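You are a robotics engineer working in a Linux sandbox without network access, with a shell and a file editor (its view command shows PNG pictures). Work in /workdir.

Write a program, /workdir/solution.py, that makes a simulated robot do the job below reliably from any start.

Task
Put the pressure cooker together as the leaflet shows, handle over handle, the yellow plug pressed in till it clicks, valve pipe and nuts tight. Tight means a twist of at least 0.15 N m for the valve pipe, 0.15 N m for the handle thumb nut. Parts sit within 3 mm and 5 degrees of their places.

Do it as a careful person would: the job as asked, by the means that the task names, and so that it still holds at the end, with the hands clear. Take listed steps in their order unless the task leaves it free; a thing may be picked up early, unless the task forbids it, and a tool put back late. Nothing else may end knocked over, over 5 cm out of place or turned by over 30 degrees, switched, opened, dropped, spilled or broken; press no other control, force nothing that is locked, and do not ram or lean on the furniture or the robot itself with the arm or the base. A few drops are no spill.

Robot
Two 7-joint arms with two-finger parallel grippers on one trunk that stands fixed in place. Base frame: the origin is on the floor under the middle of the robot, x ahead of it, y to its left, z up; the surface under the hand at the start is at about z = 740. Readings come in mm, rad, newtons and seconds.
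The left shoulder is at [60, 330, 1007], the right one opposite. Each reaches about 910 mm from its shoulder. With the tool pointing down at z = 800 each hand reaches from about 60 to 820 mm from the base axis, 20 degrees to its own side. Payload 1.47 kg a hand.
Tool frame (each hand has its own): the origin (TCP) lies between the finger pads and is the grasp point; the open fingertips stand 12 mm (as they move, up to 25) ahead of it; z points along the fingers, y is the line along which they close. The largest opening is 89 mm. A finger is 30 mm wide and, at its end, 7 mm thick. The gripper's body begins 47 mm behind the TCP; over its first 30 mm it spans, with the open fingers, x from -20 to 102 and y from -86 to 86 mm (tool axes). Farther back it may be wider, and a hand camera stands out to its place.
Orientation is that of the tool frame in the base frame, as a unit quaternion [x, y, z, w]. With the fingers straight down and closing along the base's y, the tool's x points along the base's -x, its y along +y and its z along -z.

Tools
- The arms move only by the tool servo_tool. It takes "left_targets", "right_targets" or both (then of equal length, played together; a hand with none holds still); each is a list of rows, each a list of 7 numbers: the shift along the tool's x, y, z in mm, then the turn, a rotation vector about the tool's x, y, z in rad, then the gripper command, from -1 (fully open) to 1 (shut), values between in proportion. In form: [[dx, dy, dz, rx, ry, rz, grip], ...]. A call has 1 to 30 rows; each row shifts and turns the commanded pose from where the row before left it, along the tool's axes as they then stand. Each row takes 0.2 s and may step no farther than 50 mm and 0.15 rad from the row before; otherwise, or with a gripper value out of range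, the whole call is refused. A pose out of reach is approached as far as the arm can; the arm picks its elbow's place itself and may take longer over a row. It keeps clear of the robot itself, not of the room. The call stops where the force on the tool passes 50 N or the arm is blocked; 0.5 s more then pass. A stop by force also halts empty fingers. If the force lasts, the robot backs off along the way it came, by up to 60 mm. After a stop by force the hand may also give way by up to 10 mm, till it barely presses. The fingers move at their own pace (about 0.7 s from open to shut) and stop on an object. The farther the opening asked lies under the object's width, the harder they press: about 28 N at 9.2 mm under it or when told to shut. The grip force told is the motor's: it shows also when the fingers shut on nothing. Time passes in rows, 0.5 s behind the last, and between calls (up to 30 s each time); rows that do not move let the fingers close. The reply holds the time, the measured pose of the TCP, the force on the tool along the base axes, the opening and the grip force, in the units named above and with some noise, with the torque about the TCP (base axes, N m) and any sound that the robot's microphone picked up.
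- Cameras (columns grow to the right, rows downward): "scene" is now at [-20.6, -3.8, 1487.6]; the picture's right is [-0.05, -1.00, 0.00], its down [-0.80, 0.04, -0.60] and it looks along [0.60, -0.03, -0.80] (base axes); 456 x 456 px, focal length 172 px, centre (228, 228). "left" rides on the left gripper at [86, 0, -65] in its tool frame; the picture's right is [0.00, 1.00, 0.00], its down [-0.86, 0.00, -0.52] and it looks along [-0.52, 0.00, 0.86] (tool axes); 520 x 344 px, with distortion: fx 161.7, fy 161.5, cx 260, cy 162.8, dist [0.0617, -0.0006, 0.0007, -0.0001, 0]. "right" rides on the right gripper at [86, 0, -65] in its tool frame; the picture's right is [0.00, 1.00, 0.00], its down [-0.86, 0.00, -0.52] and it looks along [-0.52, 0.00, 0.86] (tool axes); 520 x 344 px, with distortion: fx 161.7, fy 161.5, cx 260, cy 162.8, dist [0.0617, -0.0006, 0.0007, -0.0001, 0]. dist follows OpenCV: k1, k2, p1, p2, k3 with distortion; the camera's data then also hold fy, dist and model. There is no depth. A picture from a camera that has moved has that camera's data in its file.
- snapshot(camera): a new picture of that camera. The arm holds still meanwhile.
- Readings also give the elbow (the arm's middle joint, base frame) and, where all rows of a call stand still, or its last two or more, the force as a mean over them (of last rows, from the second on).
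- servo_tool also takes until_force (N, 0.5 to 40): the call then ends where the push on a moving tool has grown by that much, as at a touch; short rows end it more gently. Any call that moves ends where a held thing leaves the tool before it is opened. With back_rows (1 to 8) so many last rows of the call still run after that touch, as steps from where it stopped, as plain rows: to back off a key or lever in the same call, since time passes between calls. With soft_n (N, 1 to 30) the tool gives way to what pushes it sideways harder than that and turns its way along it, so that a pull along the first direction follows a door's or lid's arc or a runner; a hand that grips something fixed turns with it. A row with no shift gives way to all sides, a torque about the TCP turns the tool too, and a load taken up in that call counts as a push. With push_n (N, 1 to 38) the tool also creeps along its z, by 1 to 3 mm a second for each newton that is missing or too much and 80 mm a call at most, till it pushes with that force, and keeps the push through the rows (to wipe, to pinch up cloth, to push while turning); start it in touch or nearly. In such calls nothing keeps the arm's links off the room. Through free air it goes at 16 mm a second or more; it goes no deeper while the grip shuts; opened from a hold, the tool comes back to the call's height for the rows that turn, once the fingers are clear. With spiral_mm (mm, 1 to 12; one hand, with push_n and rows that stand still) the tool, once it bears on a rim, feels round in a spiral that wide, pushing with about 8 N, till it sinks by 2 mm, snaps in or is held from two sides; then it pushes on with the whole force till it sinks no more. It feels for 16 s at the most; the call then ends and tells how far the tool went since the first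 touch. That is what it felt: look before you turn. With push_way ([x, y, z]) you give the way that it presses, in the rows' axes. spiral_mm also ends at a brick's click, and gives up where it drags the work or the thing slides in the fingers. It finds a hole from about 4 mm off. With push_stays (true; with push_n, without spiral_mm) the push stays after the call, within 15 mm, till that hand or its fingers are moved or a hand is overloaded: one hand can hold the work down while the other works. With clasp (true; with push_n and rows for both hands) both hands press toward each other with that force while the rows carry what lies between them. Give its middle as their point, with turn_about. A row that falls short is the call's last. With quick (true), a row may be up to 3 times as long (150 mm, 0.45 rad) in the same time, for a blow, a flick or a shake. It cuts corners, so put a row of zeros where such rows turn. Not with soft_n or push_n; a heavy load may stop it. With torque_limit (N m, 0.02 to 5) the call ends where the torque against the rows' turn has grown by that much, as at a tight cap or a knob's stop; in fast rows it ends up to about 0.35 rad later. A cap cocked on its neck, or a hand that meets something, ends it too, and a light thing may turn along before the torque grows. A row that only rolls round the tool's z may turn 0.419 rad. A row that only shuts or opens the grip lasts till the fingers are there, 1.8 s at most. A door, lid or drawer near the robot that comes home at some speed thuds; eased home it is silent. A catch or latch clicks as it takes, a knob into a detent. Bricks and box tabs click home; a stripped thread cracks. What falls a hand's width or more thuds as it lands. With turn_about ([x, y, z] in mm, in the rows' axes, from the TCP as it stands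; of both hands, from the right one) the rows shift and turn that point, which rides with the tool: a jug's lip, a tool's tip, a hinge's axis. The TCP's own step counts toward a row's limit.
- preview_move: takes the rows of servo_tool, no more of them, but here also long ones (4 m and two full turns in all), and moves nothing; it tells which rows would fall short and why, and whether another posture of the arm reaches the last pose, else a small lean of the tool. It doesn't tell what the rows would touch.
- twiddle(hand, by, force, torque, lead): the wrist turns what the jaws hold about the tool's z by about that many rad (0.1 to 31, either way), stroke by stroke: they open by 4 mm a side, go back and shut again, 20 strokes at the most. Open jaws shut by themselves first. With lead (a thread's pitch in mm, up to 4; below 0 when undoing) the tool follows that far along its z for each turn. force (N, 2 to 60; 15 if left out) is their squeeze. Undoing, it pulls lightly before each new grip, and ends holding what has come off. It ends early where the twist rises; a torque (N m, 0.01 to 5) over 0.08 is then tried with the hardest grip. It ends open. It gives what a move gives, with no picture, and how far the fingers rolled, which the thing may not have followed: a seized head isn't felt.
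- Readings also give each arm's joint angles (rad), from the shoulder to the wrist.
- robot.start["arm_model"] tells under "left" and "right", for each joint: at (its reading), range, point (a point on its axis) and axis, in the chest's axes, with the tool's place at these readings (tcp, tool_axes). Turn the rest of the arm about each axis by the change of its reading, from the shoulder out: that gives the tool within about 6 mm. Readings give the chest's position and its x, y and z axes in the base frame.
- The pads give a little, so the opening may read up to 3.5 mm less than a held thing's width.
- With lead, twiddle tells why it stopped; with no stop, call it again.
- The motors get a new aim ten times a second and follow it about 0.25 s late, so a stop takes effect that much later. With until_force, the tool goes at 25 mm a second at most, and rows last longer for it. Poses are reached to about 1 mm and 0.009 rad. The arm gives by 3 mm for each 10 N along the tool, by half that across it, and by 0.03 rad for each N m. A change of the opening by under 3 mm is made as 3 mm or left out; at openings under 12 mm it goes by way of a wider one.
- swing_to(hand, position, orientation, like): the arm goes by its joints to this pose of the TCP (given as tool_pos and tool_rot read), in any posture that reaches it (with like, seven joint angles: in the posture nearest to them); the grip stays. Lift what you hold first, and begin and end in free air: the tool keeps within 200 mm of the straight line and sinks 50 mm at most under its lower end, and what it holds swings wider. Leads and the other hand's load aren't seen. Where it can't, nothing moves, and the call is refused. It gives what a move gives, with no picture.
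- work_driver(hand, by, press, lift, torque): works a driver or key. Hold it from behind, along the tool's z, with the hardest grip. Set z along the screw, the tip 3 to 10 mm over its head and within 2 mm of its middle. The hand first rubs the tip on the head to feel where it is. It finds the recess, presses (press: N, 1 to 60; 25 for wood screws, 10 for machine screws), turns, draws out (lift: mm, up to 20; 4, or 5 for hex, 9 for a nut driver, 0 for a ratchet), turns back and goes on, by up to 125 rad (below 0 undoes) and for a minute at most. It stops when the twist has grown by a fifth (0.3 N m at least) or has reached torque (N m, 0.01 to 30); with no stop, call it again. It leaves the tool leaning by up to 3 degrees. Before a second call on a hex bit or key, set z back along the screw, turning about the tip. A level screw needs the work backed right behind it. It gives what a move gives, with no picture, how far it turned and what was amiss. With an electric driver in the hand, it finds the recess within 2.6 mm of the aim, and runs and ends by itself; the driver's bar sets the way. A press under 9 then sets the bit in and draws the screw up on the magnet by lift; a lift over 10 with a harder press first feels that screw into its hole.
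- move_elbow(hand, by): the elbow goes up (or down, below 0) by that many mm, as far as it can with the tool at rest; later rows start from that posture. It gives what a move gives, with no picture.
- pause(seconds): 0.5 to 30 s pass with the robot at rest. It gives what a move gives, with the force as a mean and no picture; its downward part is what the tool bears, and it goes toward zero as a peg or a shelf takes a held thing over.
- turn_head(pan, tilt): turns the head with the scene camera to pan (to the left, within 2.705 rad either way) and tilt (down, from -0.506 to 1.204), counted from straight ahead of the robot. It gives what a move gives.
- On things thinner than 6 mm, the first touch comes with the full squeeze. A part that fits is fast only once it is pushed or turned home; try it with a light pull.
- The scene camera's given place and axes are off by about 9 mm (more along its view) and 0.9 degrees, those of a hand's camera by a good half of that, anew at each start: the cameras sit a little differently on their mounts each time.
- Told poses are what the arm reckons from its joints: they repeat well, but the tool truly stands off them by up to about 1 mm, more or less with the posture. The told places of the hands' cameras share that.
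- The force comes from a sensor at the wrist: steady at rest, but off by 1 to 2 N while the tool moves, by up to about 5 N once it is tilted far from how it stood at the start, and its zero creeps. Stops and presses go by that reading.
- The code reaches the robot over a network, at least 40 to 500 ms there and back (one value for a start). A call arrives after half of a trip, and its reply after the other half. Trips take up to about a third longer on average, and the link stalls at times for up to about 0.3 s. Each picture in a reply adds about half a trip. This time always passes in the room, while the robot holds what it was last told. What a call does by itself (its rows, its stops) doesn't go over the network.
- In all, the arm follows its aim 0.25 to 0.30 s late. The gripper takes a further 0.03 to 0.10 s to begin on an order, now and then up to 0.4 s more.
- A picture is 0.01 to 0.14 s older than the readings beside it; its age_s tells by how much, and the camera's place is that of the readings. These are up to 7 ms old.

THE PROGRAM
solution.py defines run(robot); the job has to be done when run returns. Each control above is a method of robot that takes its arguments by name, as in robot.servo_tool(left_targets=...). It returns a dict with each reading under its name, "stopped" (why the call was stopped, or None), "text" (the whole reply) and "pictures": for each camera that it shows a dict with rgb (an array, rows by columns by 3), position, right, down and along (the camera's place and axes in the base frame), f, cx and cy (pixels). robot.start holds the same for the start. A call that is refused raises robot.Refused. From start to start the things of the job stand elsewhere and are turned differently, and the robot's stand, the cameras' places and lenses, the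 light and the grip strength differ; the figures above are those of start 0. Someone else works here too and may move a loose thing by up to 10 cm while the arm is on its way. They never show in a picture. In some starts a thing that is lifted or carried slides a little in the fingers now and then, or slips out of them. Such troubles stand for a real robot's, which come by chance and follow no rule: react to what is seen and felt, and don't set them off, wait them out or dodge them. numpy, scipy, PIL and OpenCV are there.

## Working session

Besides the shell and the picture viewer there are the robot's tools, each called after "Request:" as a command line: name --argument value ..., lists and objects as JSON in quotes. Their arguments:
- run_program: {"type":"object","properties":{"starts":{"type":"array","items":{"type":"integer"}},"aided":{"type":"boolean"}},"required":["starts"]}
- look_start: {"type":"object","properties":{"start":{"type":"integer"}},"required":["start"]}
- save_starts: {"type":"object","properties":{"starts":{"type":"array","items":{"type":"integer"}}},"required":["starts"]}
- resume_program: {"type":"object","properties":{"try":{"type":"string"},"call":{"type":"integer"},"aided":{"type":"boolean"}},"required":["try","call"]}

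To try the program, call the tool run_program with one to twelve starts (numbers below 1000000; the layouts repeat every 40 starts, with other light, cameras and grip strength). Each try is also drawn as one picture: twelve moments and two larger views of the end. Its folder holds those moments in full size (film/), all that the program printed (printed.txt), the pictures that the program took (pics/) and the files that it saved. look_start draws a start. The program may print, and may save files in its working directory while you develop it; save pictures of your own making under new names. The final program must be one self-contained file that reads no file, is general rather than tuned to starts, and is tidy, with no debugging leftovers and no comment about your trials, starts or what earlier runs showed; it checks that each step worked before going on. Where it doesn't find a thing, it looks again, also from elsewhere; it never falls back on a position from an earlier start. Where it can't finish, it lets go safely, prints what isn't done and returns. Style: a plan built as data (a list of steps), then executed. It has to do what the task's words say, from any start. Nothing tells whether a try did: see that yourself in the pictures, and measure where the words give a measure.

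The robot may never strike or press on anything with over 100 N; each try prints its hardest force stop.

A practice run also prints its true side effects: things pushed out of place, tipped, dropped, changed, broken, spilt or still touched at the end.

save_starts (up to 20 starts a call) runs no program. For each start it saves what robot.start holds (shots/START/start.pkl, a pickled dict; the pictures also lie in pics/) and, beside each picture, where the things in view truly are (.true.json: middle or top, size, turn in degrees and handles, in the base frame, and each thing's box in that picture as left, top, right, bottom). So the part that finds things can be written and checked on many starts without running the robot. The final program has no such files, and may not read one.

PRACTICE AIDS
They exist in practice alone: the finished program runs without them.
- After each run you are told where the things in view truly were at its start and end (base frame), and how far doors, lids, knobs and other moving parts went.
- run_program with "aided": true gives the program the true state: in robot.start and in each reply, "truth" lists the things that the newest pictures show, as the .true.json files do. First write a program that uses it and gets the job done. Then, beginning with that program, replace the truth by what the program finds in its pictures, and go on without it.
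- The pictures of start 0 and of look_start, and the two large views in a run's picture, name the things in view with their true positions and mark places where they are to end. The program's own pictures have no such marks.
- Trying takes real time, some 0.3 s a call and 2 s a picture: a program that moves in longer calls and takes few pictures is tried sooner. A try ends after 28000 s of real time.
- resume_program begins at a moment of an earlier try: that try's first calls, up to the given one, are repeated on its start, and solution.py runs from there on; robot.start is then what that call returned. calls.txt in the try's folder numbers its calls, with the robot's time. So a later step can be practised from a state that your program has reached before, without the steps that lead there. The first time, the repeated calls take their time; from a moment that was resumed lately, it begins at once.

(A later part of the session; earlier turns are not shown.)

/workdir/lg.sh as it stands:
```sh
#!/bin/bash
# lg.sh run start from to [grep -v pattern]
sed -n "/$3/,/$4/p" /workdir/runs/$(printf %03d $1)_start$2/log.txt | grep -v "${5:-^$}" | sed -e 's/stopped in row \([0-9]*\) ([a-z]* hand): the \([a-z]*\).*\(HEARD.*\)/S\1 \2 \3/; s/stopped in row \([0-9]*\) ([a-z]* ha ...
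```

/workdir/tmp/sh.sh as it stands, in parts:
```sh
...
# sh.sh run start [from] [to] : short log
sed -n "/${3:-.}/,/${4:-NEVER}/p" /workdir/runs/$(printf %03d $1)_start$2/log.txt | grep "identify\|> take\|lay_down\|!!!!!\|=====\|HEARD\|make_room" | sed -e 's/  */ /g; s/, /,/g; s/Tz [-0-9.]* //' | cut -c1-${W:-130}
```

```bash
cd /workdir; f() { sed 's/Tz [-0-9.]* //; s/\(look #[0-9]*\) .*\(pipe[^ ]*\).*/\1 \2/; s/\(look #[0-9]*\) .*|.*/\1/' | cut -c1-100; }; echo 32; W=300 ./lg.sh 51 32 "== screw the valve" "not down" | sed -n '/> insert/,$p' | grep "insert\|uf\|look\|feel\|tighten\|run_down\|!!!" | f | tail -22; echo 5; W=300 ./lg.sh 51 5 "== screw the valve" "missed" | sed -n '/> take/,$p' | grep -v "fit \|spot_\|cover" | f | head -40; echo 25; awk '/ \. /{ if (match($0,/F \[[^]]*\]/)) print }' runs/051_start25/log.txt | grep -v "until_force\|torque_limit\|push_n" | grep "stopped\|force" | cut -c1-200; grep -c . runs/051_start25/calls.txt; grep -n "50 N\|stop" runs/051_start25/calls.txt | head -3
```

```text
32
1549.1 > insert [476.8,96.2,882.3] y150.0 t0 seat nut
1559.0 . right {uf: 2.5} [476.3 96.2 920.6] F [-0.8 0.3 0.2] w 22.1 S10 force
1559.0 < insert 5.00
1568.9 > run_down seat nut 2
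1575.4 look #115
1627.8 < run_down False
1627.8 > run_down seat nut 2
1634.2 look #116
1688.1 < run_down False
1688.1 > run_down seat nut 2
1694.5 look #117
1744.2 < run_down True
1744.2 > tighten seat nut (218,-3,0.61)
1751.0 look #118
1766.1 . left {uf: 6} [427.7 178.9 870.9] F [-1. 0.6 0.5] w 88.8 
1790.1 < tighten True
1796.1 look #119
1796.1 > feel_top [476.6,97.1,882.3] y121.1 t0 nut
1805.7 . right {uf: 4} [476.6 97. 921. ] F [-0.2 0. 0.9] w 0.0 S12 force
1805.7 < feel_top -1.80
1811.7 look #120
1826.7 . left {uf: 6} [427.5 179.8 869.2] F [-0.9 0.7 0.6] w 88.8 
5
 550.3 > take right valve pipe [678.6,-280.1,744.0] y0.0 t0 ([678.6,-280.1,772.9] y-0.0 t180,37.80,2
 553.7 . right  [ 611.4 -175.8 827.7] F [-0.4 -0.4 -0.2] w 37.4 
 557.9 look #62 pipe[678,-280,759]y-93t0
 560.6 . right {uf: 5} [ 678.5 -280.9 775.2] F [-0.1 -0.5 -0.2] w 37.4 
 563.9 . right {uf: 4} [ 678.7 -279.8 773.3] F [-0.5 -0.1 -0.1] w 37.4 
 565.1 . right  [ 678.7 -279.8 773.4] F [-0.3 0. 0.2] w 21.8 
 565.1 < take [0.0,0.0,29.4] y0.2 t180
 573.3 look #63 pipe[539,29,929]y47t0
 573.3 > insert [540.4,29.1,891.9] y140.0 t0 seat valve pipe
 582.0 . right {uf: 3} [539.8 29.6 926.2] F [ 0. 0.1 -0.2] w 21.8 S10 force
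 582.0 < insert 4.90
 588.0 . right {tl: 0.08,push_n: 8} [540.2 29.4 925.2] F [-3.3 -2.4 6.8] w 21.8 
 591.5 . right  [540.2 29.4 925.2] F [-0.4 -0.2 -0.1] w 30.8 
 593.8 > run_down seat valve pipe 8
 593.8 > sight right seat valve pipe
 599.4 look #64 pipe[540,30,911]y-178t0
 599.4 < sight [540.7,29.8,891.9] y121.8 t0
 609.2 . right  [540.9 29.5 920.1] F [ 0.2 -0.2 -0.1] w 21.8 
 615.0 . right {tl: 0.08,push_n: 8} [540.6 29.8 918.8] F [-2.8 -2.4 7.4] w 21.8 
 617.3 . right  [540.5 29.9 918.8] F [-0.2 -0.5 -0.1] w 30.8 
 622.6 . right  [540.4 29.2 920.3] F [-0.6 -1.6 1.8] w 21.8 
 628.6 . right {tl: 0.08,push_n: 8} [540.3 29.1 919.3] F [-3. -2.5 8.3] w 21.8 
 631.0 . right  [540.3 29. 919.2] F [ 0.2 -0.3 -0.2] w 30.8 
 636.5 . right  [540.6 30. 920.1] F [ 0.2 -0.3 0. ] w 21.4 
 641.6 . right {tl: 0.08,push_n: 8} [540.7 30. 919.3] F [-4.2 -3.3 8.6] w 21.4 
 643.8 . right  [540.8 30.1 919.2] F [ 0.1 -0.4 -0.1] w 30.8 
 644.9 < run_down False
 644.9 > run_down seat valve pipe 8
 644.9 > sight right seat valve pipe
 650.2 look #65 pipe[541,30,909]y179t0
 650.2 < sight [540.9,30.0,891.9] y121.8 t0
 662.0 . right  [541. 29.8 920. ] F [-0.1 -0.3 -0.1] w 21.4 
 667.5 . right {tl: 0.08,push_n: 8} [541. 30.4 919.4] F [-2.4 -2.4 7. ] w 21.4 
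 670.8 . right  [540.9 30.6 920.6] F [ 0. -0.5 -0.2] w 30.8 
 676.2 . right  [540.4 30.1 919.8] F [-1.1 -0.3 0. ] w 21.4 
 681.8 . right {tl: 0.08,push_n: 8} [541.3 29.2 918.6] F [ 0. -0.2 0.2] w 21.4 S22 torque
 683.1 . right  [541.3 29.2 918.5] F [-0.2 -0.4 -0.1] w 30.8 
 684.1 < run_down True
 684.1 > tighten seat valve pipe (125,5,0.35)
 684.1 > sight right seat valve pipe
25
770
```

```bash
cd /workdir; f() { sed 's/Tz \([-0-9.]*\) /T\1 /; s/\(look #[0-9]*\) .*\(pipe[^ ]*\).*/\1 \2/; s/\(look #[0-9]*\) .*|.*/\1/' | cut -c1-100; }; echo 32; n=$(grep -n "not down" runs/051_start32/log.txt | head -1 | cut -d: -f1); m=$(grep -n "insert.*seat valve" runs/051_start32/log.txt | head -1 | cut -d: -f1); sed -n "$m,$((n+70))p" runs/051_start32/log.txt | sed 's/  */ /g; s/, /,/g' | grep "insert\|until_force\|look.*pipe\|feel\|< tighten\|< run_down\|!!!" | f | head -30; echo 5; n=$(grep -n "missed" runs/051_start5/log.txt | head -1 | cut -d: -f1);  sed -n "$((n-22)),$((n))p" runs/051_start5/log.txt | sed 's/  */ /g; s/, /,/g' | grep -v "fit \|spot_" | f; echo 25; grep "force on the tool\|passed\|50" runs/051_start25/log.txt | grep -v "until_force" | grep stopped | cut -c1-200; grep -n "stopped" runs/051_start25/log.txt | sed 's/.*stopped in row [0-9]* //' | cut -c1-60 | sort | uniq -c
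```

```text
32
 559.6 > insert [541.0,-20.5,891.9] y130.0 t0 seat valve pipe
 568.6 . right {'until_force': 3} [541.9 -20.1 926.6] F [-0.4 -0.3 0.6] T0.03 w 22.1 stopped in row 
 568.6 < insert 5.10
 583.8 look #58 pipe[542,-20,911]y-178t0
 632.8 < run_down False
 638.3 look #59 pipe[542,-20,909]y-180t0
 681.1 < run_down True
 686.4 look #60 pipe[542,-20,907]y52t0
 699.9 . left {'until_force': 6} [473.3 94.7 880.3] F [-0.1 1. 0.5] T-0.01 w 88.8 
 724.7 < tighten True
 729.8 look #61 pipe[545,-20,912]y43t3
 729.8 > feel_top [546.0,-20.8,891.9] y121.9 t0 valve pipe
 737.8 . right {'until_force': 4} [546.4 -21.1 949.8] F [-0.6 -0.3 0.3] T0.02 w 0.0 stopped in row 1
 737.8 < feel_top 4.10
 740.6 !!!!! screw the valve pipe tight Trouble('the valve pipe is not down on its seat')
 749.6 look #62 pipe[546,-20,911]y43t3
 758.4 look #63 pipe[546,-20,911]y43t3
 764.5 look #64 pipe[546,-20,911]y43t3
 773.5 look #65 pipe[546,-20,911]y43t3
 776.2 . left {'until_force': 5} [546.4 -20.2 909.1] F [-0.2 0.4 0. ] T0.0 w 56.1 
 778.6 . left {'until_force': 4} [546.8 -20.3 906.3] F [-0.3 0.5 -0.1] T0.01 w 56.1 
 789.4 . left {'until_force': 3} [660.9 342.6 792.7] F [ 0.2 0.1 -1.9] T-0.01 w 28.1 stopped in row 
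 873.0 look #76 pipe[661,343,798]y43t0
5
 650.2 < sight [540.9,30.0,891.9] y121.8 t0
 662.0 . right {} [541. 29.8 920. ] F [-0.1 -0.3 -0.1] T0.0 w 21.4 
 667.5 . right {'torque_limit': 0.08,'push_n': 8} [541. 30.4 919.4] F [-2.4 -2.4 7. ] T0.02 w 21.4 
 670.8 . right {} [540.9 30.6 920.6] F [ 0. -0.5 -0.2] T0.0 w 30.8 
 676.2 . right {} [540.4 30.1 919.8] F [-1.1 -0.3 0. ] T0.0 w 21.4 
 681.8 . right {'torque_limit': 0.08,'push_n': 8} [541.3 29.2 918.6] F [ 0. -0.2 0.2] T-0.07 w 21.4 
 683.1 . right {} [541.3 29.2 918.5] F [-0.2 -0.4 -0.1] T0.01 w 30.8 
 684.1 < run_down True
 684.1 > tighten seat valve pipe (125,5,0.35)
 684.1 > sight right seat valve pipe
 689.6 look #66 pipe[541,30,907]y56t0
 689.6 < sight [540.9,30.1,891.9] y121.8 t0
 693.5 > hold_handles 125 5 0.35
 695.5 . left {} [ 399.7 450. 1020. ] F [ 0.4 -0.1 0. ] T0.02 w 88.9 
 703.5 . left {'until_force': 6} [470.3 143.9 880.8] F [0.2 0. 0.4] T0.01 w 88.9 
 705.3 . left {} [471. 144. 881.1] F [ 0.9 -0.9 0.5] T0.02 w 26.1 
 706.5 . right {} [540.8 30.3 919.6] F [-0.3 -0.3 -0.5] T0.0 w 30.8 
 712.7 . right {} [540.8 30.4 919.3] F [ 0. -0.2 -0.1] T0.07 w 27.7 
 712.7 ! tighten Trouble('the fingers missed the valve pipe on its thread')
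25
      2 (left hand): the force on the tool changed by as muc 
      9 (right hand): the force on the tool changed by as mu 
      2 (right hand): the force on the tool changed by as muc 
      1 (right hand): the torque grew by the amount asked; t 
      2 (right hand): the torque grew by the amount asked; th 
```

```bash
cd /workdir && ls && wc -l src/*.py && cat build.sh && cat tmp/ed.py && cat lg.sh tmp/sh.sh
```

```text
__pycache__
build.sh
dev.py
lg.sh
lib0.py
mont.py
pics
runs
shots
solution.py
src
start0
tmp
truthlib.py
vis0.py
   86 src/a_head.py
  233 src/b_solids.py
  183 src/c_view.py
   72 src/d_ring.py
  107 src/dbg.py
  215 src/e_find.py
  186 src/m_arm.py
  274 src/n_bench.py
  247 src/o_hands.py
  354 src/p_steps.py
   48 src/z_plan.py
 2005 total
#!/bin/bash
# usage: build.sh [test file]
cd /workdir; cat src/[a-z]_*.py > solution.py; if [ -n "$1" ]; then cat src/dbg.py "$1" >> solution.py; fi; python3 -m py_compile solution.py
def sub(path,a,b,cnt=1):
    path='/workdir/src/'+path; s=open(path).read(); assert a in s,(path,a); open(path,'w').write(s.replace(a,b,cnt))
def between(path,a,b,new):
    path='/workdir/src/'+path; s=open(path).read(); i=s.index(a); j=s.index(b,i) if b else len(s); open(path,'w').write(s[:i]+new+s[j:])
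B,C,D,E,A,N,H,P,ZP='b_solids.py c_view.py d_ring.py e_find.py m_arm.py n_bench.py o_hands.py p_steps.py z_plan.py'.split()
#!/bin/bash
# lg.sh run start from to [grep -v pattern]
sed -n "/$3/,/$4/p" /workdir/runs/$(printf %03d $1)_start$2/log.txt | grep -v "${5:-^$}" | sed -e 's/stopped in row \([0-9]*\) ([a-z]* hand): the \([a-z]*\).*\(HEARD.*\)/S\1 \2 \3/; s/stopped in row \([0-9]*\) ([a-z]* hand): the \([a-z]*\).*/S\1 \2/; s/  */ /g; s/, /,/g; s/{}//; s/until_force/uf/; s/torque_limit/tl/;'"s/'//g" | cut -c1-${W:-170}
#!/bin/bash
# sh.sh run start [from] [to] : short log
sed -n "/${3:-.}/,/${4:-NEVER}/p" /workdir/runs/$(printf %03d $1)_start$2/log.txt | grep "identify\|> take\|lay_down\|!!!!!\|=====\|HEARD\|make_room" | sed -e 's/  */ /g; s/, /,/g; s/Tz [-0-9.]* //' | cut -c1-${W:-130}
```

```bash
cd /workdir && cat src/a_head.py src/z_plan.py
```

```text
"""Assemble the pressure cooker as its leaflet shows.

Lengths are in mm, forces in N, angles in rad unless a name says otherwise.
"""
from collections import namedtuple
from dataclasses import dataclass, field
from functools import lru_cache
from itertools import product

import cv2
import numpy as np
from scipy.optimize import least_squares
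from scipy.spatial.transform import Rotation

# ---------------------------------------------------------------- geometry

X, Y, Z = np.eye(3)
rad = np.radians
norm = np.linalg.norm


def vec(*values):
    return np.array(values, float)


def unit(v):
    return v / np.maximum(norm(v, axis=-1, keepdims=True), 1e-9)


def turn(rotvec):
    return Rotation.from_rotvec(rotvec).as_matrix()


def rotvec(matrix):
    return Rotation.from_matrix(matrix).as_rotvec()


def wrap(angle):
    return (angle + np.pi) % (2 * np.pi) - np.pi


def heading(v):
    return float(np.arctan2(v[1], v[0]))


def toward(angle):
    return vec(np.cos(angle), np.sin(angle), 0)


class Pose:
    """A rigid placement: origin p and axes R."""

    def __init__(self, p=(0, 0, 0), R=np.eye(3)):
        self.p, self.R = np.array(p, float), np.array(R, float)

    def __matmul__(self, other):
        if isinstance(other, Pose):
            return Pose(self.p + self.R @ other.p, self.R @ other.R)
        return self.p + np.asarray(other, float) @ self.R.T

    def inverse(self):
        return Pose(-self.R.T @ self.p, self.R.T)

    def shifted(self, by):
        return Pose(self.p + by, self.R)

    def nudged(self, by):
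        """The pose moved by a shift and a rotation vector in its own axes."""
        return self @ Pose(by[:3], turn(by[3:]))

    @property
    def yaw(self):
        return heading(self.R[:, 0])

    @property
    def tilt(self):
        return float(np.arccos(np.clip(self.R[2, 2], -1, 1)))


def upright(p, yaw=0.0):
    return Pose(p, turn(Z * yaw))


def degrees(first, last, step):
    return rad(np.arange(first, last + step / 2, step))


# ---------------------------------------------------------------- the plan

PLAN = [
    ("find the things", Job.get_bearings),
    ("stand the pot within reach", Job.stand_pot),
    ("lay the gasket on the pot", Job.lay_gasket),
    ("gauge the left camera", Job.gauge_left),
    ("set the lid on", Job.set_lid),
    ("turn the lid's bracket over the pot's handle", Job.line_up),
    ("set the plug in its socket", Job.put_on, PLUG_SEAT),
    ("press the plug home", Job.press_home, PLUG_SEAT),
    ("put the washer on", Job.put_on, WASHER_SEAT),
    ("screw the valve pipe tight", Job.screw_on, PIPE_SEAT, 8, BY_BRACKET),
    ("see that the lid still sits true", Job.mend_lid),
    ("turn the lid back over the pot's handle", Job.line_up),
    ("put the weight on", Job.put_on, WEIGHT_SEAT),
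    ("put the lid handle on", Job.set_handle),
    ("screw the inner thumb nut tight", Job.screw_on, NUT_SEATS[0], 3, BY_HANDLES),
    ("screw the outer thumb nut tight", Job.screw_on, NUT_SEATS[1], 2, BY_HANDLES),
    ("square handle over handle", Job.square_handles),
    ("take the hands away", Job.clear_hands),
]
TRIES = 6


def attempt(job, name, action, *details):
    """Carry out one step; after a mishap, back off and try again. Tells whether it is done."""
    for tried in range(TRIES):
        try:
            if tried:
                job.recover()
            action(job, *details)
            return True
        except Trouble as trouble:
            print(f"{name}: {trouble}")
    return False


def run(robot):
    job = Job(robot)
    for index, step in enumerate(PLAN):
        if not attempt(job, *step):
            attempt(job, "let go", Job.back_off)
            attempt(job, *PLAN[-1])
            print("Not done:", "; ".join(name for name, *_ in PLAN[index:-1]))
            return
    print("The pressure cooker is put together.")
```

```bash
cd /workdir && cat src/b_solids.py src/c_view.py
```

```text
# ---------------------------------------------------------------- solids

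SKIN = 0.1


def slab(start, way, low, high):
    """The stretch of start + t * way, for t from 0 to 1, that lies between low and high."""
    way = np.where(np.abs(way) < 1e-9, 1e-9, way)
    a, b = (low + SKIN - start) / way, (high - SKIN - start) / way
    return np.maximum(np.minimum(a, b), 0), np.minimum(np.maximum(a, b), 1)


def segment(a, b):
    """Points along a straight edge, and their tangents."""
    count = int(np.clip(norm(b - a) / 1.6, 1, 24))
    share = (np.arange(count)[:, None] + 0.5) / count
    return a + share * (b - a), np.tile(unit(b - a), (count, 1))


def circle(centre, radius):
    """Points round a level circle, and their tangents."""
    a = np.linspace(0, 2 * np.pi, int(np.clip(4 * radius, 20, 120)), endpoint=False)
    out = np.stack([np.cos(a), np.sin(a), 0 * a], 1)
    return centre + radius * out, np.cross(Z, out)


def distance(excess):
    """The signed distance to a solid, from how far points lie beyond each of its bounds."""
    return norm(np.maximum(excess, 0), axis=-1) + np.minimum(excess.max(-1), 0)


class Tube(namedtuple("Tube", "inner outer low high x", defaults=(0.0,))):
    """An upright tube or rod, with its axis at (x, 0)."""

    def hides(self, pts, eye):
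        way = eye - pts
        t0, t1 = slab(pts[..., 2], way[..., 2], self.low, self.high)
        start, way = pts[..., :2] - (self.x, 0), way[..., :2]
        nearest = np.clip(-(start * way).sum(-1) / ((way * way).sum(-1) + 1e-9), t0, t1)
        r0, r1, least = (norm(start + way * t[..., None], axis=-1) for t in (t0, t1, nearest))
        return (t0 < t1) & (least < self.outer - SKIN) & (np.maximum(r0, r1) > self.inner + SKIN)

    def gap(self, pts):
        r = norm(pts[:, :2] - (self.x, 0), axis=1)
        return distance(np.stack([np.maximum(r - self.outer, self.inner - r if self.inner else -self.outer),
                                  np.maximum(self.low - pts[:, 2], pts[:, 2] - self.high)], 1))

    def moved(self, x, z):
        return Tube(self.inner, self.outer, self.low + z, self.high + z, self.x + x)

    def edges(self, eye):
        """Its circles, and its sides as seen from eye."""
        axis = X * self.x
        found = [circle(axis + Z * z, r) for r in (self.inner, self.outer) if r for z in (self.low, self.high)]
        gap = norm((eye - axis)[:2])
        if gap > 1.2 * self.outer:
            for side in (-1, 1):
                foot = axis + self.outer * toward(heading(eye - axis) + side * np.arccos(self.outer / gap))
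                found.append(segment(foot + Z * self.low, foot + Z * self.high))
        return found


class Box(namedtuple("Box", "x0 x1 y0 y1 low high")):
    def hides(self, pts, eye):
        t0, t1 = slab(pts, eye - pts, np.array(self[::2]), np.array(self[1::2]))
        return t0.max(-1) < t1.min(-1)

    def gap(self, pts):
        return distance(np.maximum(np.array(self[::2]) - pts, pts - np.array(self[1::2])))

    def moved(self, x, z):
        return Box(*(np.array(self) + (x, x, 0, 0, z, z)))

    def edges(self, eye):
        xs, ys, zs = self[:2], self[2:4], self[4:]
        return ([segment(vec(xs[0], y, z), vec(xs[1], y, z)) for y in ys for z in zs]
                + [segment(vec(x, ys[0], z), vec(x, ys[1], z)) for x in xs for z in zs]
                + [segment(vec(x, y, zs[0]), vec(x, y, zs[1])) for x in xs for y in ys])


def hidden(solids, pose, pts, eye):
    """Which of the points the solids at pose hide from eye."""
    back = pose.inverse()
    pts, eye = back @ pts, back @ eye
    return np.any([solid.hides(pts, eye) for solid in solids], 0)


@lru_cache(maxsize=256)
def wireframe(solids):
    return np.concatenate([pts for solid in solids for pts, _ in solid.edges(vec(1000, 0, 0))])


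def separation(solids, pose, others, other_pose, far=40.0):
    """The distance between two groups of solids, up to far; below zero where they overlap."""
    least, there = far, pose.inverse() @ other_pose
    for these, those, placed in ((solids, others, there), (others, solids, there.inverse())):
        pts, bounds = placed @ wireframe(those), wireframe(these)
        pts = pts[((pts > bounds.min(0) - far) & (pts < bounds.max(0) + far)).all(1)]
        if len(pts):
            least = min(least, *(solid.gap(pts).min() for solid in these))
    return float(least)


# ---------------------------------------------------------------- the robot's hand

FULL_OPENING = 88.8
FINGER = 15.0  # half a finger's width
CAMERA_AXES = turn([-0.4260, -0.4259, 1.5285])
CAMERAS = {"left": Pose((86.1, 0.7, -65.5), CAMERA_AXES), "right": Pose((87.0, -0.85, -65.7), CAMERA_AXES)}
CAMERA_AND_WRIST = (Box(25, 102, -25, 25, -110, -47), Box(-55, -20, -24, 24, -125, -77), Box(-42, 45, -55, 55, -260, -77))


def tip_length(opening):
    """How far the fingertips stand ahead of the TCP at this opening."""
    return float(np.interp(opening, [0, 11, 22, 36, 53, 71, 89], [24.5, 25.0, 24.9, 24.2, 22.1, 18.1, 12.0]))


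def hand_solids(opening, margin=0.0):
    """Boxes round the gripper's body and each finger's pad, carrier and links, in the tool frame."""
    half, tip, wide = round(opening) / 2, tip_length(round(opening)), FINGER + margin
    boxes = [Box(-22, 30, -86, 86, -105, -47 + margin)]
    for side in (-1, 1):
        boxes += [Box(-wide, wide, *sorted((side * (half + 0.5), side * (half + 7.5 + margin))), -50, tip),
                  Box(-9 - margin, 9 + margin, *sorted((side * (half + 2), side * (half + 13.5 + margin))), -50, tip - 6),
                  Box(-wide - 3, wide + 5, *sorted((side * (half + 2), side * (half + 45))), -50, tip - 33)]
    return tuple(boxes)


# ---------------------------------------------------------------- the things
# Each has its origin under its middle. Pot, lid and handle have theirs on the
# cooker's axis, with x along the handles.

TABLE = 740.0
TRAY_FLOOR, TRAY_RIM, STAND = 4.0, 12.0, 8.0
FLANGE, LIP, LID_SEAT = 117.0, 123.0, 113.3
BOSS_TOP, STEM_TOP = 35.6, 47.0
SOCKET_X, SOCKET_TOP = -50.0, 29.3
BRACKET_TOP, STUD_TOP, STUDS_X = 17.0, 42.0, (94.0, 136.0)
TAB_TOP = 12.0
WASHER_STAND = vec(75, 35, 0)


def yellow(rgb, table):
    r, g, b = np.moveaxis(rgb, -1, 0)
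    glint = (g > 1.25 * table[1]) & (g - b > 2 * np.abs(r - g) + 26)
    return glint | (g - b > 0.33 * (g + b) + 4)


def blue(rgb, table):
    return rgb[..., 2] - rgb[..., 0] > 0.14 * (rgb[..., 2] + rgb[..., 0]) + 8


def black(rgb, table):
    red, _, blue_share = np.moveaxis(rgb / table, -1, 0)
    greyer_than_shade = blue_share > red * np.interp(red, (0.3, 0.42, 0.6), (0.8, 1.06, 1.2))
    return (red < 0.68) & (blue_share < 1.05) & greyer_than_shade & ~blue(rgb, table)


def grey(rgb, table):
    """Black plastic or bare steel."""
    red, _, blue_share = np.moveaxis(rgb / table, -1, 0)
    near_blue = cv2.dilate(blue(rgb, table).astype(np.uint8), np.ones((7, 7))) > 0
    return black(rgb, table) | (blue_share > 1.27 * red) & ~near_blue


@dataclass(frozen=True, eq=False)
class Kind:
    """A kind of thing. The solids in the slice telling have this tint.

    Small round parts are held with the fingertips at the height hold.
    """
    name: str
    solids: tuple
    tint: object = None
    hold: float = 0.0
    telling: slice = field(default_factory=lambda: slice(None))

    @property
    def body(self):
        """The thickest of its solids."""
        return max(self.solids, key=lambda solid: solid.outer)

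    @property
    def width(self):
        return 2 * self.body.outer

    @property
    def height(self):
        return max(solid.high for solid in self.solids)


def tray_rims(half):
    return (Box(-150, 150, -half, 3 - half, TRAY_FLOOR, TRAY_RIM), Box(-150, 150, half - 3, half, TRAY_FLOOR, TRAY_RIM),
            Box(-165, -162, -100, 100, TRAY_FLOOR, TRAY_RIM), Box(162, 165, -100, 100, TRAY_FLOOR, TRAY_RIM))


TRAYS = Kind("tray of the gasket", tray_rims(115)), Kind("tray of the lid", tray_rims(120))
RESTS = Kind("rests", (Box(66, 84, 26, 44, 0, TRAY_FLOOR + STAND),
                       *(Box(x - 10, x + 10, y - 10, y + 10, 0, 20) for x in (-13, 113) for y in (-63, 63))))
POT = Kind("pot", (Tube(80, 83.3, 0, LIP), Tube(83.3, 94.3, FLANGE - 3, FLANGE),
                   Box(83, 150, -12, 12, 98, 111), Box(150, 234, -13.7, 13.7, 98, 129.5)), black, telling=slice(3, 4))
GASKET = Kind("gasket", (Tube(85.7, 93.4, 0, 8),))
LID = Kind("lid", (Tube(0, 99.2, 0, 13.5), Tube(0, 96.5, 13.5, 16.5), Tube(0, 14, 22, BOSS_TOP),
                   Tube(0, 3.9, BOSS_TOP, STEM_TOP - 1), Tube(5.6, 8.6, 20, SOCKET_TOP, SOCKET_X),
                   Box(80.3, 145.9, -13, 13, 14.5, BRACKET_TOP),
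                   *(Tube(0, 2.8, BRACKET_TOP, STUD_TOP - 0.5, x) for x in STUDS_X)))
HANDLE = Kind("handle", (Box(82.3, 150, -13.8, 13.8, 0, TAB_TOP), Box(150, 234, -13, 13, 0, 17),
                         *(Tube(3.55, 3.6, TAB_TOP - 0.01, TAB_TOP, x) for x in STUDS_X)), black, telling=slice(1))
PLUG = Kind("plug", (Tube(0, 4.7, 0, 8), Tube(0, 7.9, 8, 19.5)), yellow, 10.0)
WASHER = Kind("washer", (Tube(4.3, 10.9, 0, 3),), blue)
PIPE = Kind("valve pipe", (Tube(0, 10.9, 0, 13.7), Tube(0, 3.3, 13.7, 29.3)), yellow, 4.0)
WEIGHT = Kind("weight", (Tube(0, 13.9, 0, 16), Tube(0, 13.8, 16, 24.5)), black, 10.0, slice(1, None))
NUT = Kind("nut", (Tube(0, 6.8, 0, 5), Tube(3, 10.5, 5, 16)), black, 8.0)
SMALL = (PLUG, WASHER, PIPE, WEIGHT, NUT)


@dataclass(eq=False)
class Thing:
    """A thing at a pose, with the solids of what has been mounted on it."""
    kind: Kind
    pose: Pose
    mounted: tuple = ()
    inspected: bool = False

    @property
    def solids(self):
        return self.kind.solids + self.mounted

    @property
    def middle(self):
        pts = wireframe(self.kind.solids)
        return self.pose @ ((pts.min(0) + pts.max(0)) / 2)

# ---------------------------------------------------------------- pictures

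def sample(image, uv, how=cv2.INTER_LINEAR):
    """The image's values at the pixel places uv, of any shape; zero outside."""
    flat = np.nan_to_num(uv, nan=-99).astype(np.float32).reshape(-1, 2)
    count = len(flat)
    flat = np.concatenate([flat, np.zeros((-count % 1024, 2), np.float32)]).reshape(-1, 1024, 2)
    got = cv2.remap(image, flat, None, how)
    return got.reshape(-1, *image.shape[2:])[:count].reshape(*uv.shape[:-1], *image.shape[2:])


class View:
    """One picture with its camera. mount corrects the told pose of the camera."""

    def __init__(self, picture, mount=np.zeros(6), side=None, opening=FULL_OPENING):
        axes = np.stack([picture[key] for key in ("right", "down", "along")], 1)
        self.told = Pose(picture["position"], Rotation.from_matrix(axes).as_matrix())
        self.camera = self.told.nudged(mount)
        self.focal = vec(picture["f"], picture.get("fy", picture["f"]))
        self.centre = vec(picture["cx"], picture["cy"]) - 0.5
        self.dist = picture.get("dist", np.zeros(5))
        self.rgb = picture["rgb"].astype(np.float32)
        self.grounds, self.masks = {}, {}
        self.tool = self.told @ CAMERAS[side].inverse() if side else None
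        self.covers = [(hand_solids(opening, 2.0), self.tool)] if side else []

    def shows(self, pts, covers=()):
        """Which points lie in the picture, with neither the hand nor one of the covers before them."""
        uv = np.nan_to_num(self.project(pts), nan=-1)
        seen = ((uv > 3) & (uv < np.array(self.rgb.shape[1::-1]) - 4)).all(-1)
        for solids, pose in (*self.covers, *covers):
            seen &= ~hidden(solids, pose, pts, self.camera.p)
        return seen

    def project(self, pts):
        local = self.camera.inverse() @ pts
        depth = np.where(local[..., 2] > 5, local[..., 2], np.nan)
        x, y = local[..., 0] / depth, local[..., 1] / depth
        k1, k2, p1, p2, k3 = self.dist
        r2 = np.minimum(x * x + y * y, 8)
        k = 1 + r2 * (k1 + r2 * (k2 + r2 * k3))
        bent = np.stack([x * k + 2 * p1 * x * y + p2 * (r2 + 2 * x * x),
                         y * k + 2 * p2 * x * y + p1 * (r2 + 2 * y * y)], -1)
        return bent * self.focal + self.centre

    def outline(self, solids, pose, covers=()):
        """The edges of the solids at pose that show here: points and tangents in their own frame."""
        eye = pose.inverse() @ self.camera.p
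        pts, tangents = map(np.concatenate, zip(*[edge for solid in solids for edge in solid.edges(eye)]))
        seen = self.shows(pose @ pts, [(solids, pose), *covers])
        return pts[seen], tangents[seen]

    def sparse_outline(self, solids, pose, covers, count):
        """The outline thinned to count points at most, and a weight that falls to zero as little of it shows."""
        pts, tangents = self.outline(solids, pose, covers)
        weight = (len(pts) >= 10) * len(pts) / (len(pts) + 0.08 * len(wireframe(solids)))
        return pts[::1 + len(pts) // count], tangents[::1 + len(pts) // count], weight

    def normals(self, pose, pts, tangents):
        """Where the points of an outline lie in the picture, and its normals there."""
        uv = self.project(pose @ pts)
        along = unit(self.project(pose @ (pts + 0.2 * tangents)) - uv)
        return uv, along[..., ::-1] * (1, -1)

    def snap(self, uv, normals, reach):
        """The clearest edge along each normal within reach pixels: its offset and its strength."""
        offsets = np.arange(-reach - 0.5, reach + 0.51, 0.25)
        across = uv[:, None] + normals[:, None] * offsets[:, None]
        side = normals[:, None, ::-1] * (0.7, -0.7)
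        profile = sum(sample(self.rgb, across + k * side, cv2.INTER_CUBIC) for k in (-1, 0, 1)) / 3
        slope = norm(profile[:, 4:] - profile[:, :-4], axis=-1)
        offsets = offsets[2:-2]
        peaks = (slope[:, 1:-1] >= slope[:, :-2]) & (slope[:, 1:-1] > slope[:, 2:])
        merit = peaks * np.sqrt(slope[:, 1:-1]) * np.exp(-0.5 * (offsets[1:-1] / reach) ** 2)
        best, rows = merit.argmax(1) + 1, np.arange(len(uv))
        a, b, c = (slope[rows, best + k] for k in (-1, 0, 1))
        fine = np.clip(0.5 * (a - c) / np.minimum(a - 2 * b + c, -1e-6), -0.5, 0.5)
        return offsets[best] + 0.25 * fine, b * peaks.any(1)

    def rays(self, uv):
        """Unit rays through the pixel places, in the camera's axes."""
        bent = (uv - self.centre) / self.focal
        flat = cv2.undistortPointsIter(bent.reshape(-1, 1, 2).astype(float), np.eye(3), np.asarray(self.dist, float), None, None,
                                       (cv2.TERM_CRITERIA_COUNT, 30, 0)).reshape(-1, 2)
        return unit(np.c_[flat, np.ones(len(flat))])

    def on_level(self, uv, z):
        """Where the rays through the pixel places meet the height z."""
        rays = self.rays(uv) @ self.camera.R.T
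        return self.camera.p + rays * ((z - self.camera.p[2]) / np.minimum(rays[:, 2:], -1e-3))

    def ground(self, z):
        """For each pixel, where its ray meets the height z."""
        if z not in self.grounds:
            shape = self.rgb.shape
            self.grounds[z] = self.on_level(np.indices(shape[:2])[::-1].reshape(2, -1).T, z).reshape(shape)
        return self.grounds[z]

    def clarity(self, uv, normals):
        """From 0 to 1: how clearly an edge with this normal runs through each pixel place."""
        if not hasattr(self, "tensor"):
            smooth = cv2.GaussianBlur(self.rgb, (0, 0), 0.7)
            gx, gy = (cv2.Sobel(smooth, -1, *axis, scale=1 / 8) for axis in ((1, 0), (0, 1)))
            self.tensor = np.stack([(gx * gx).sum(2), (gx * gy).sum(2), (gy * gy).sum(2)], -1)
        xx, xy, yy = np.moveaxis(sample(self.tensor, uv), -1, 0)
        nx, ny = normals[..., 0], normals[..., 1]
        across = np.maximum(xx * nx * nx + 2 * xy * nx * ny + yy * ny * ny, 0)
        slope = np.maximum(np.sqrt(across) - 1.2 * np.sqrt(np.maximum(xx + yy - across, 0)), 0)
        return slope / (slope + 12)


def search(view, solids, poses, span, step, covers=(), count=400):
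    """Of the poses, each shifted level by up to span, the one whose edges show best; and how well."""
    ticks = np.arange(-span, span + step / 2, step)
    shifts = np.stack([*np.meshgrid(ticks, ticks), np.zeros((len(ticks),) * 2)], -1).reshape(-1, 3)
    best = (0.0, poses[0])
    for pose in poses:
        pts, tangents, weight = view.sparse_outline(solids, pose, covers, count)
        if weight:
            normals = view.normals(pose, pts, tangents)[1]
            scores = weight * view.clarity(view.project((pose @ pts) + shifts[:, None]), normals).mean(1)
            if scores.max() > best[0]:
                best = (float(scores.max()), pose.shifted(shifts[scores.argmax()]))
    return best[::-1]


TURNS = degrees(-180, 179.5, 0.5).reshape(-1, 12)


def score_turns(view, solids, pose, covers):
    """How well the edges of the solids show when pose is turned about its z by each of TURNS."""
    scores = np.zeros(TURNS.shape)
    for row, angles in zip(scores, TURNS):
        pts, tangents, weight = view.sparse_outline(solids, pose @ upright(np.zeros(3), angles.mean()), covers, 300)
        if weight:
            turns = turn(angles[:, None] * Z).transpose(0, 2, 1)
            row += weight * view.clarity(*view.normals(pose, pts @ turns, tangents @ turns)).mean(1)
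    return scores


LEVEL = vec(5, 5, 0, 0, 0, 0)
LEVEL_TURNED = vec(5, 5, 0, 0, 0, 0.2)
LOOSE = vec(8, 8, 6, 0.12, 0.12, 0.2)


def fit(views, solids, pose, freedom, reaches=(2.5, 1.8, 1.3), covers=(), axes=np.eye(3), pivot=np.zeros(3)):
    """Move the solids onto their edges in the views.

    freedom is how far they may shift along and turn about the axes, round pivot.
    Returns the pose and the share of the edge points that found an edge.
    """
    free, start, amounts, share = freedom > 0, pose, np.zeros(np.count_nonzero(freedom)), 0.0
    frame = Pose(start @ pivot, axes)

    def placed(values):
        change = np.zeros(6)
        change[free] = values * freedom[free]
        return frame.nudged(change) @ frame.inverse() @ start

    for reach in reaches:
        matches = []
        for view in views:
            pts, tangents = view.outline(solids, pose, covers)
            if len(pts):
                uv, normals = view.normals(pose, pts, tangents)
                offsets, strength = view.snap(uv, normals, reach)
                matches.append((view, pts, uv + normals * offsets[:, None], normals, strength))
        if sum(len(match[1]) for match in matches) < 10:
            return pose, 0.0
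        strength = np.concatenate([match[4] for match in matches])

        def gaps(values):
            at = placed(values)
            return np.nan_to_num(np.concatenate([((view.project(at @ pts) - goal) * normals).sum(1)
                                                 for view, pts, goal, normals, _ in matches]))

        amounts = least_squares(lambda values: np.r_[gaps(values) * strength / (strength + 15), 0.3 * values],
                                amounts, loss="cauchy", f_scale=reach / 5, diff_step=1e-4, max_nfev=15).x
        pose = placed(amounts)
        share = float(np.mean((np.abs(gaps(amounts)) < 0.8) & (strength > 6)))
    return pose, share
```

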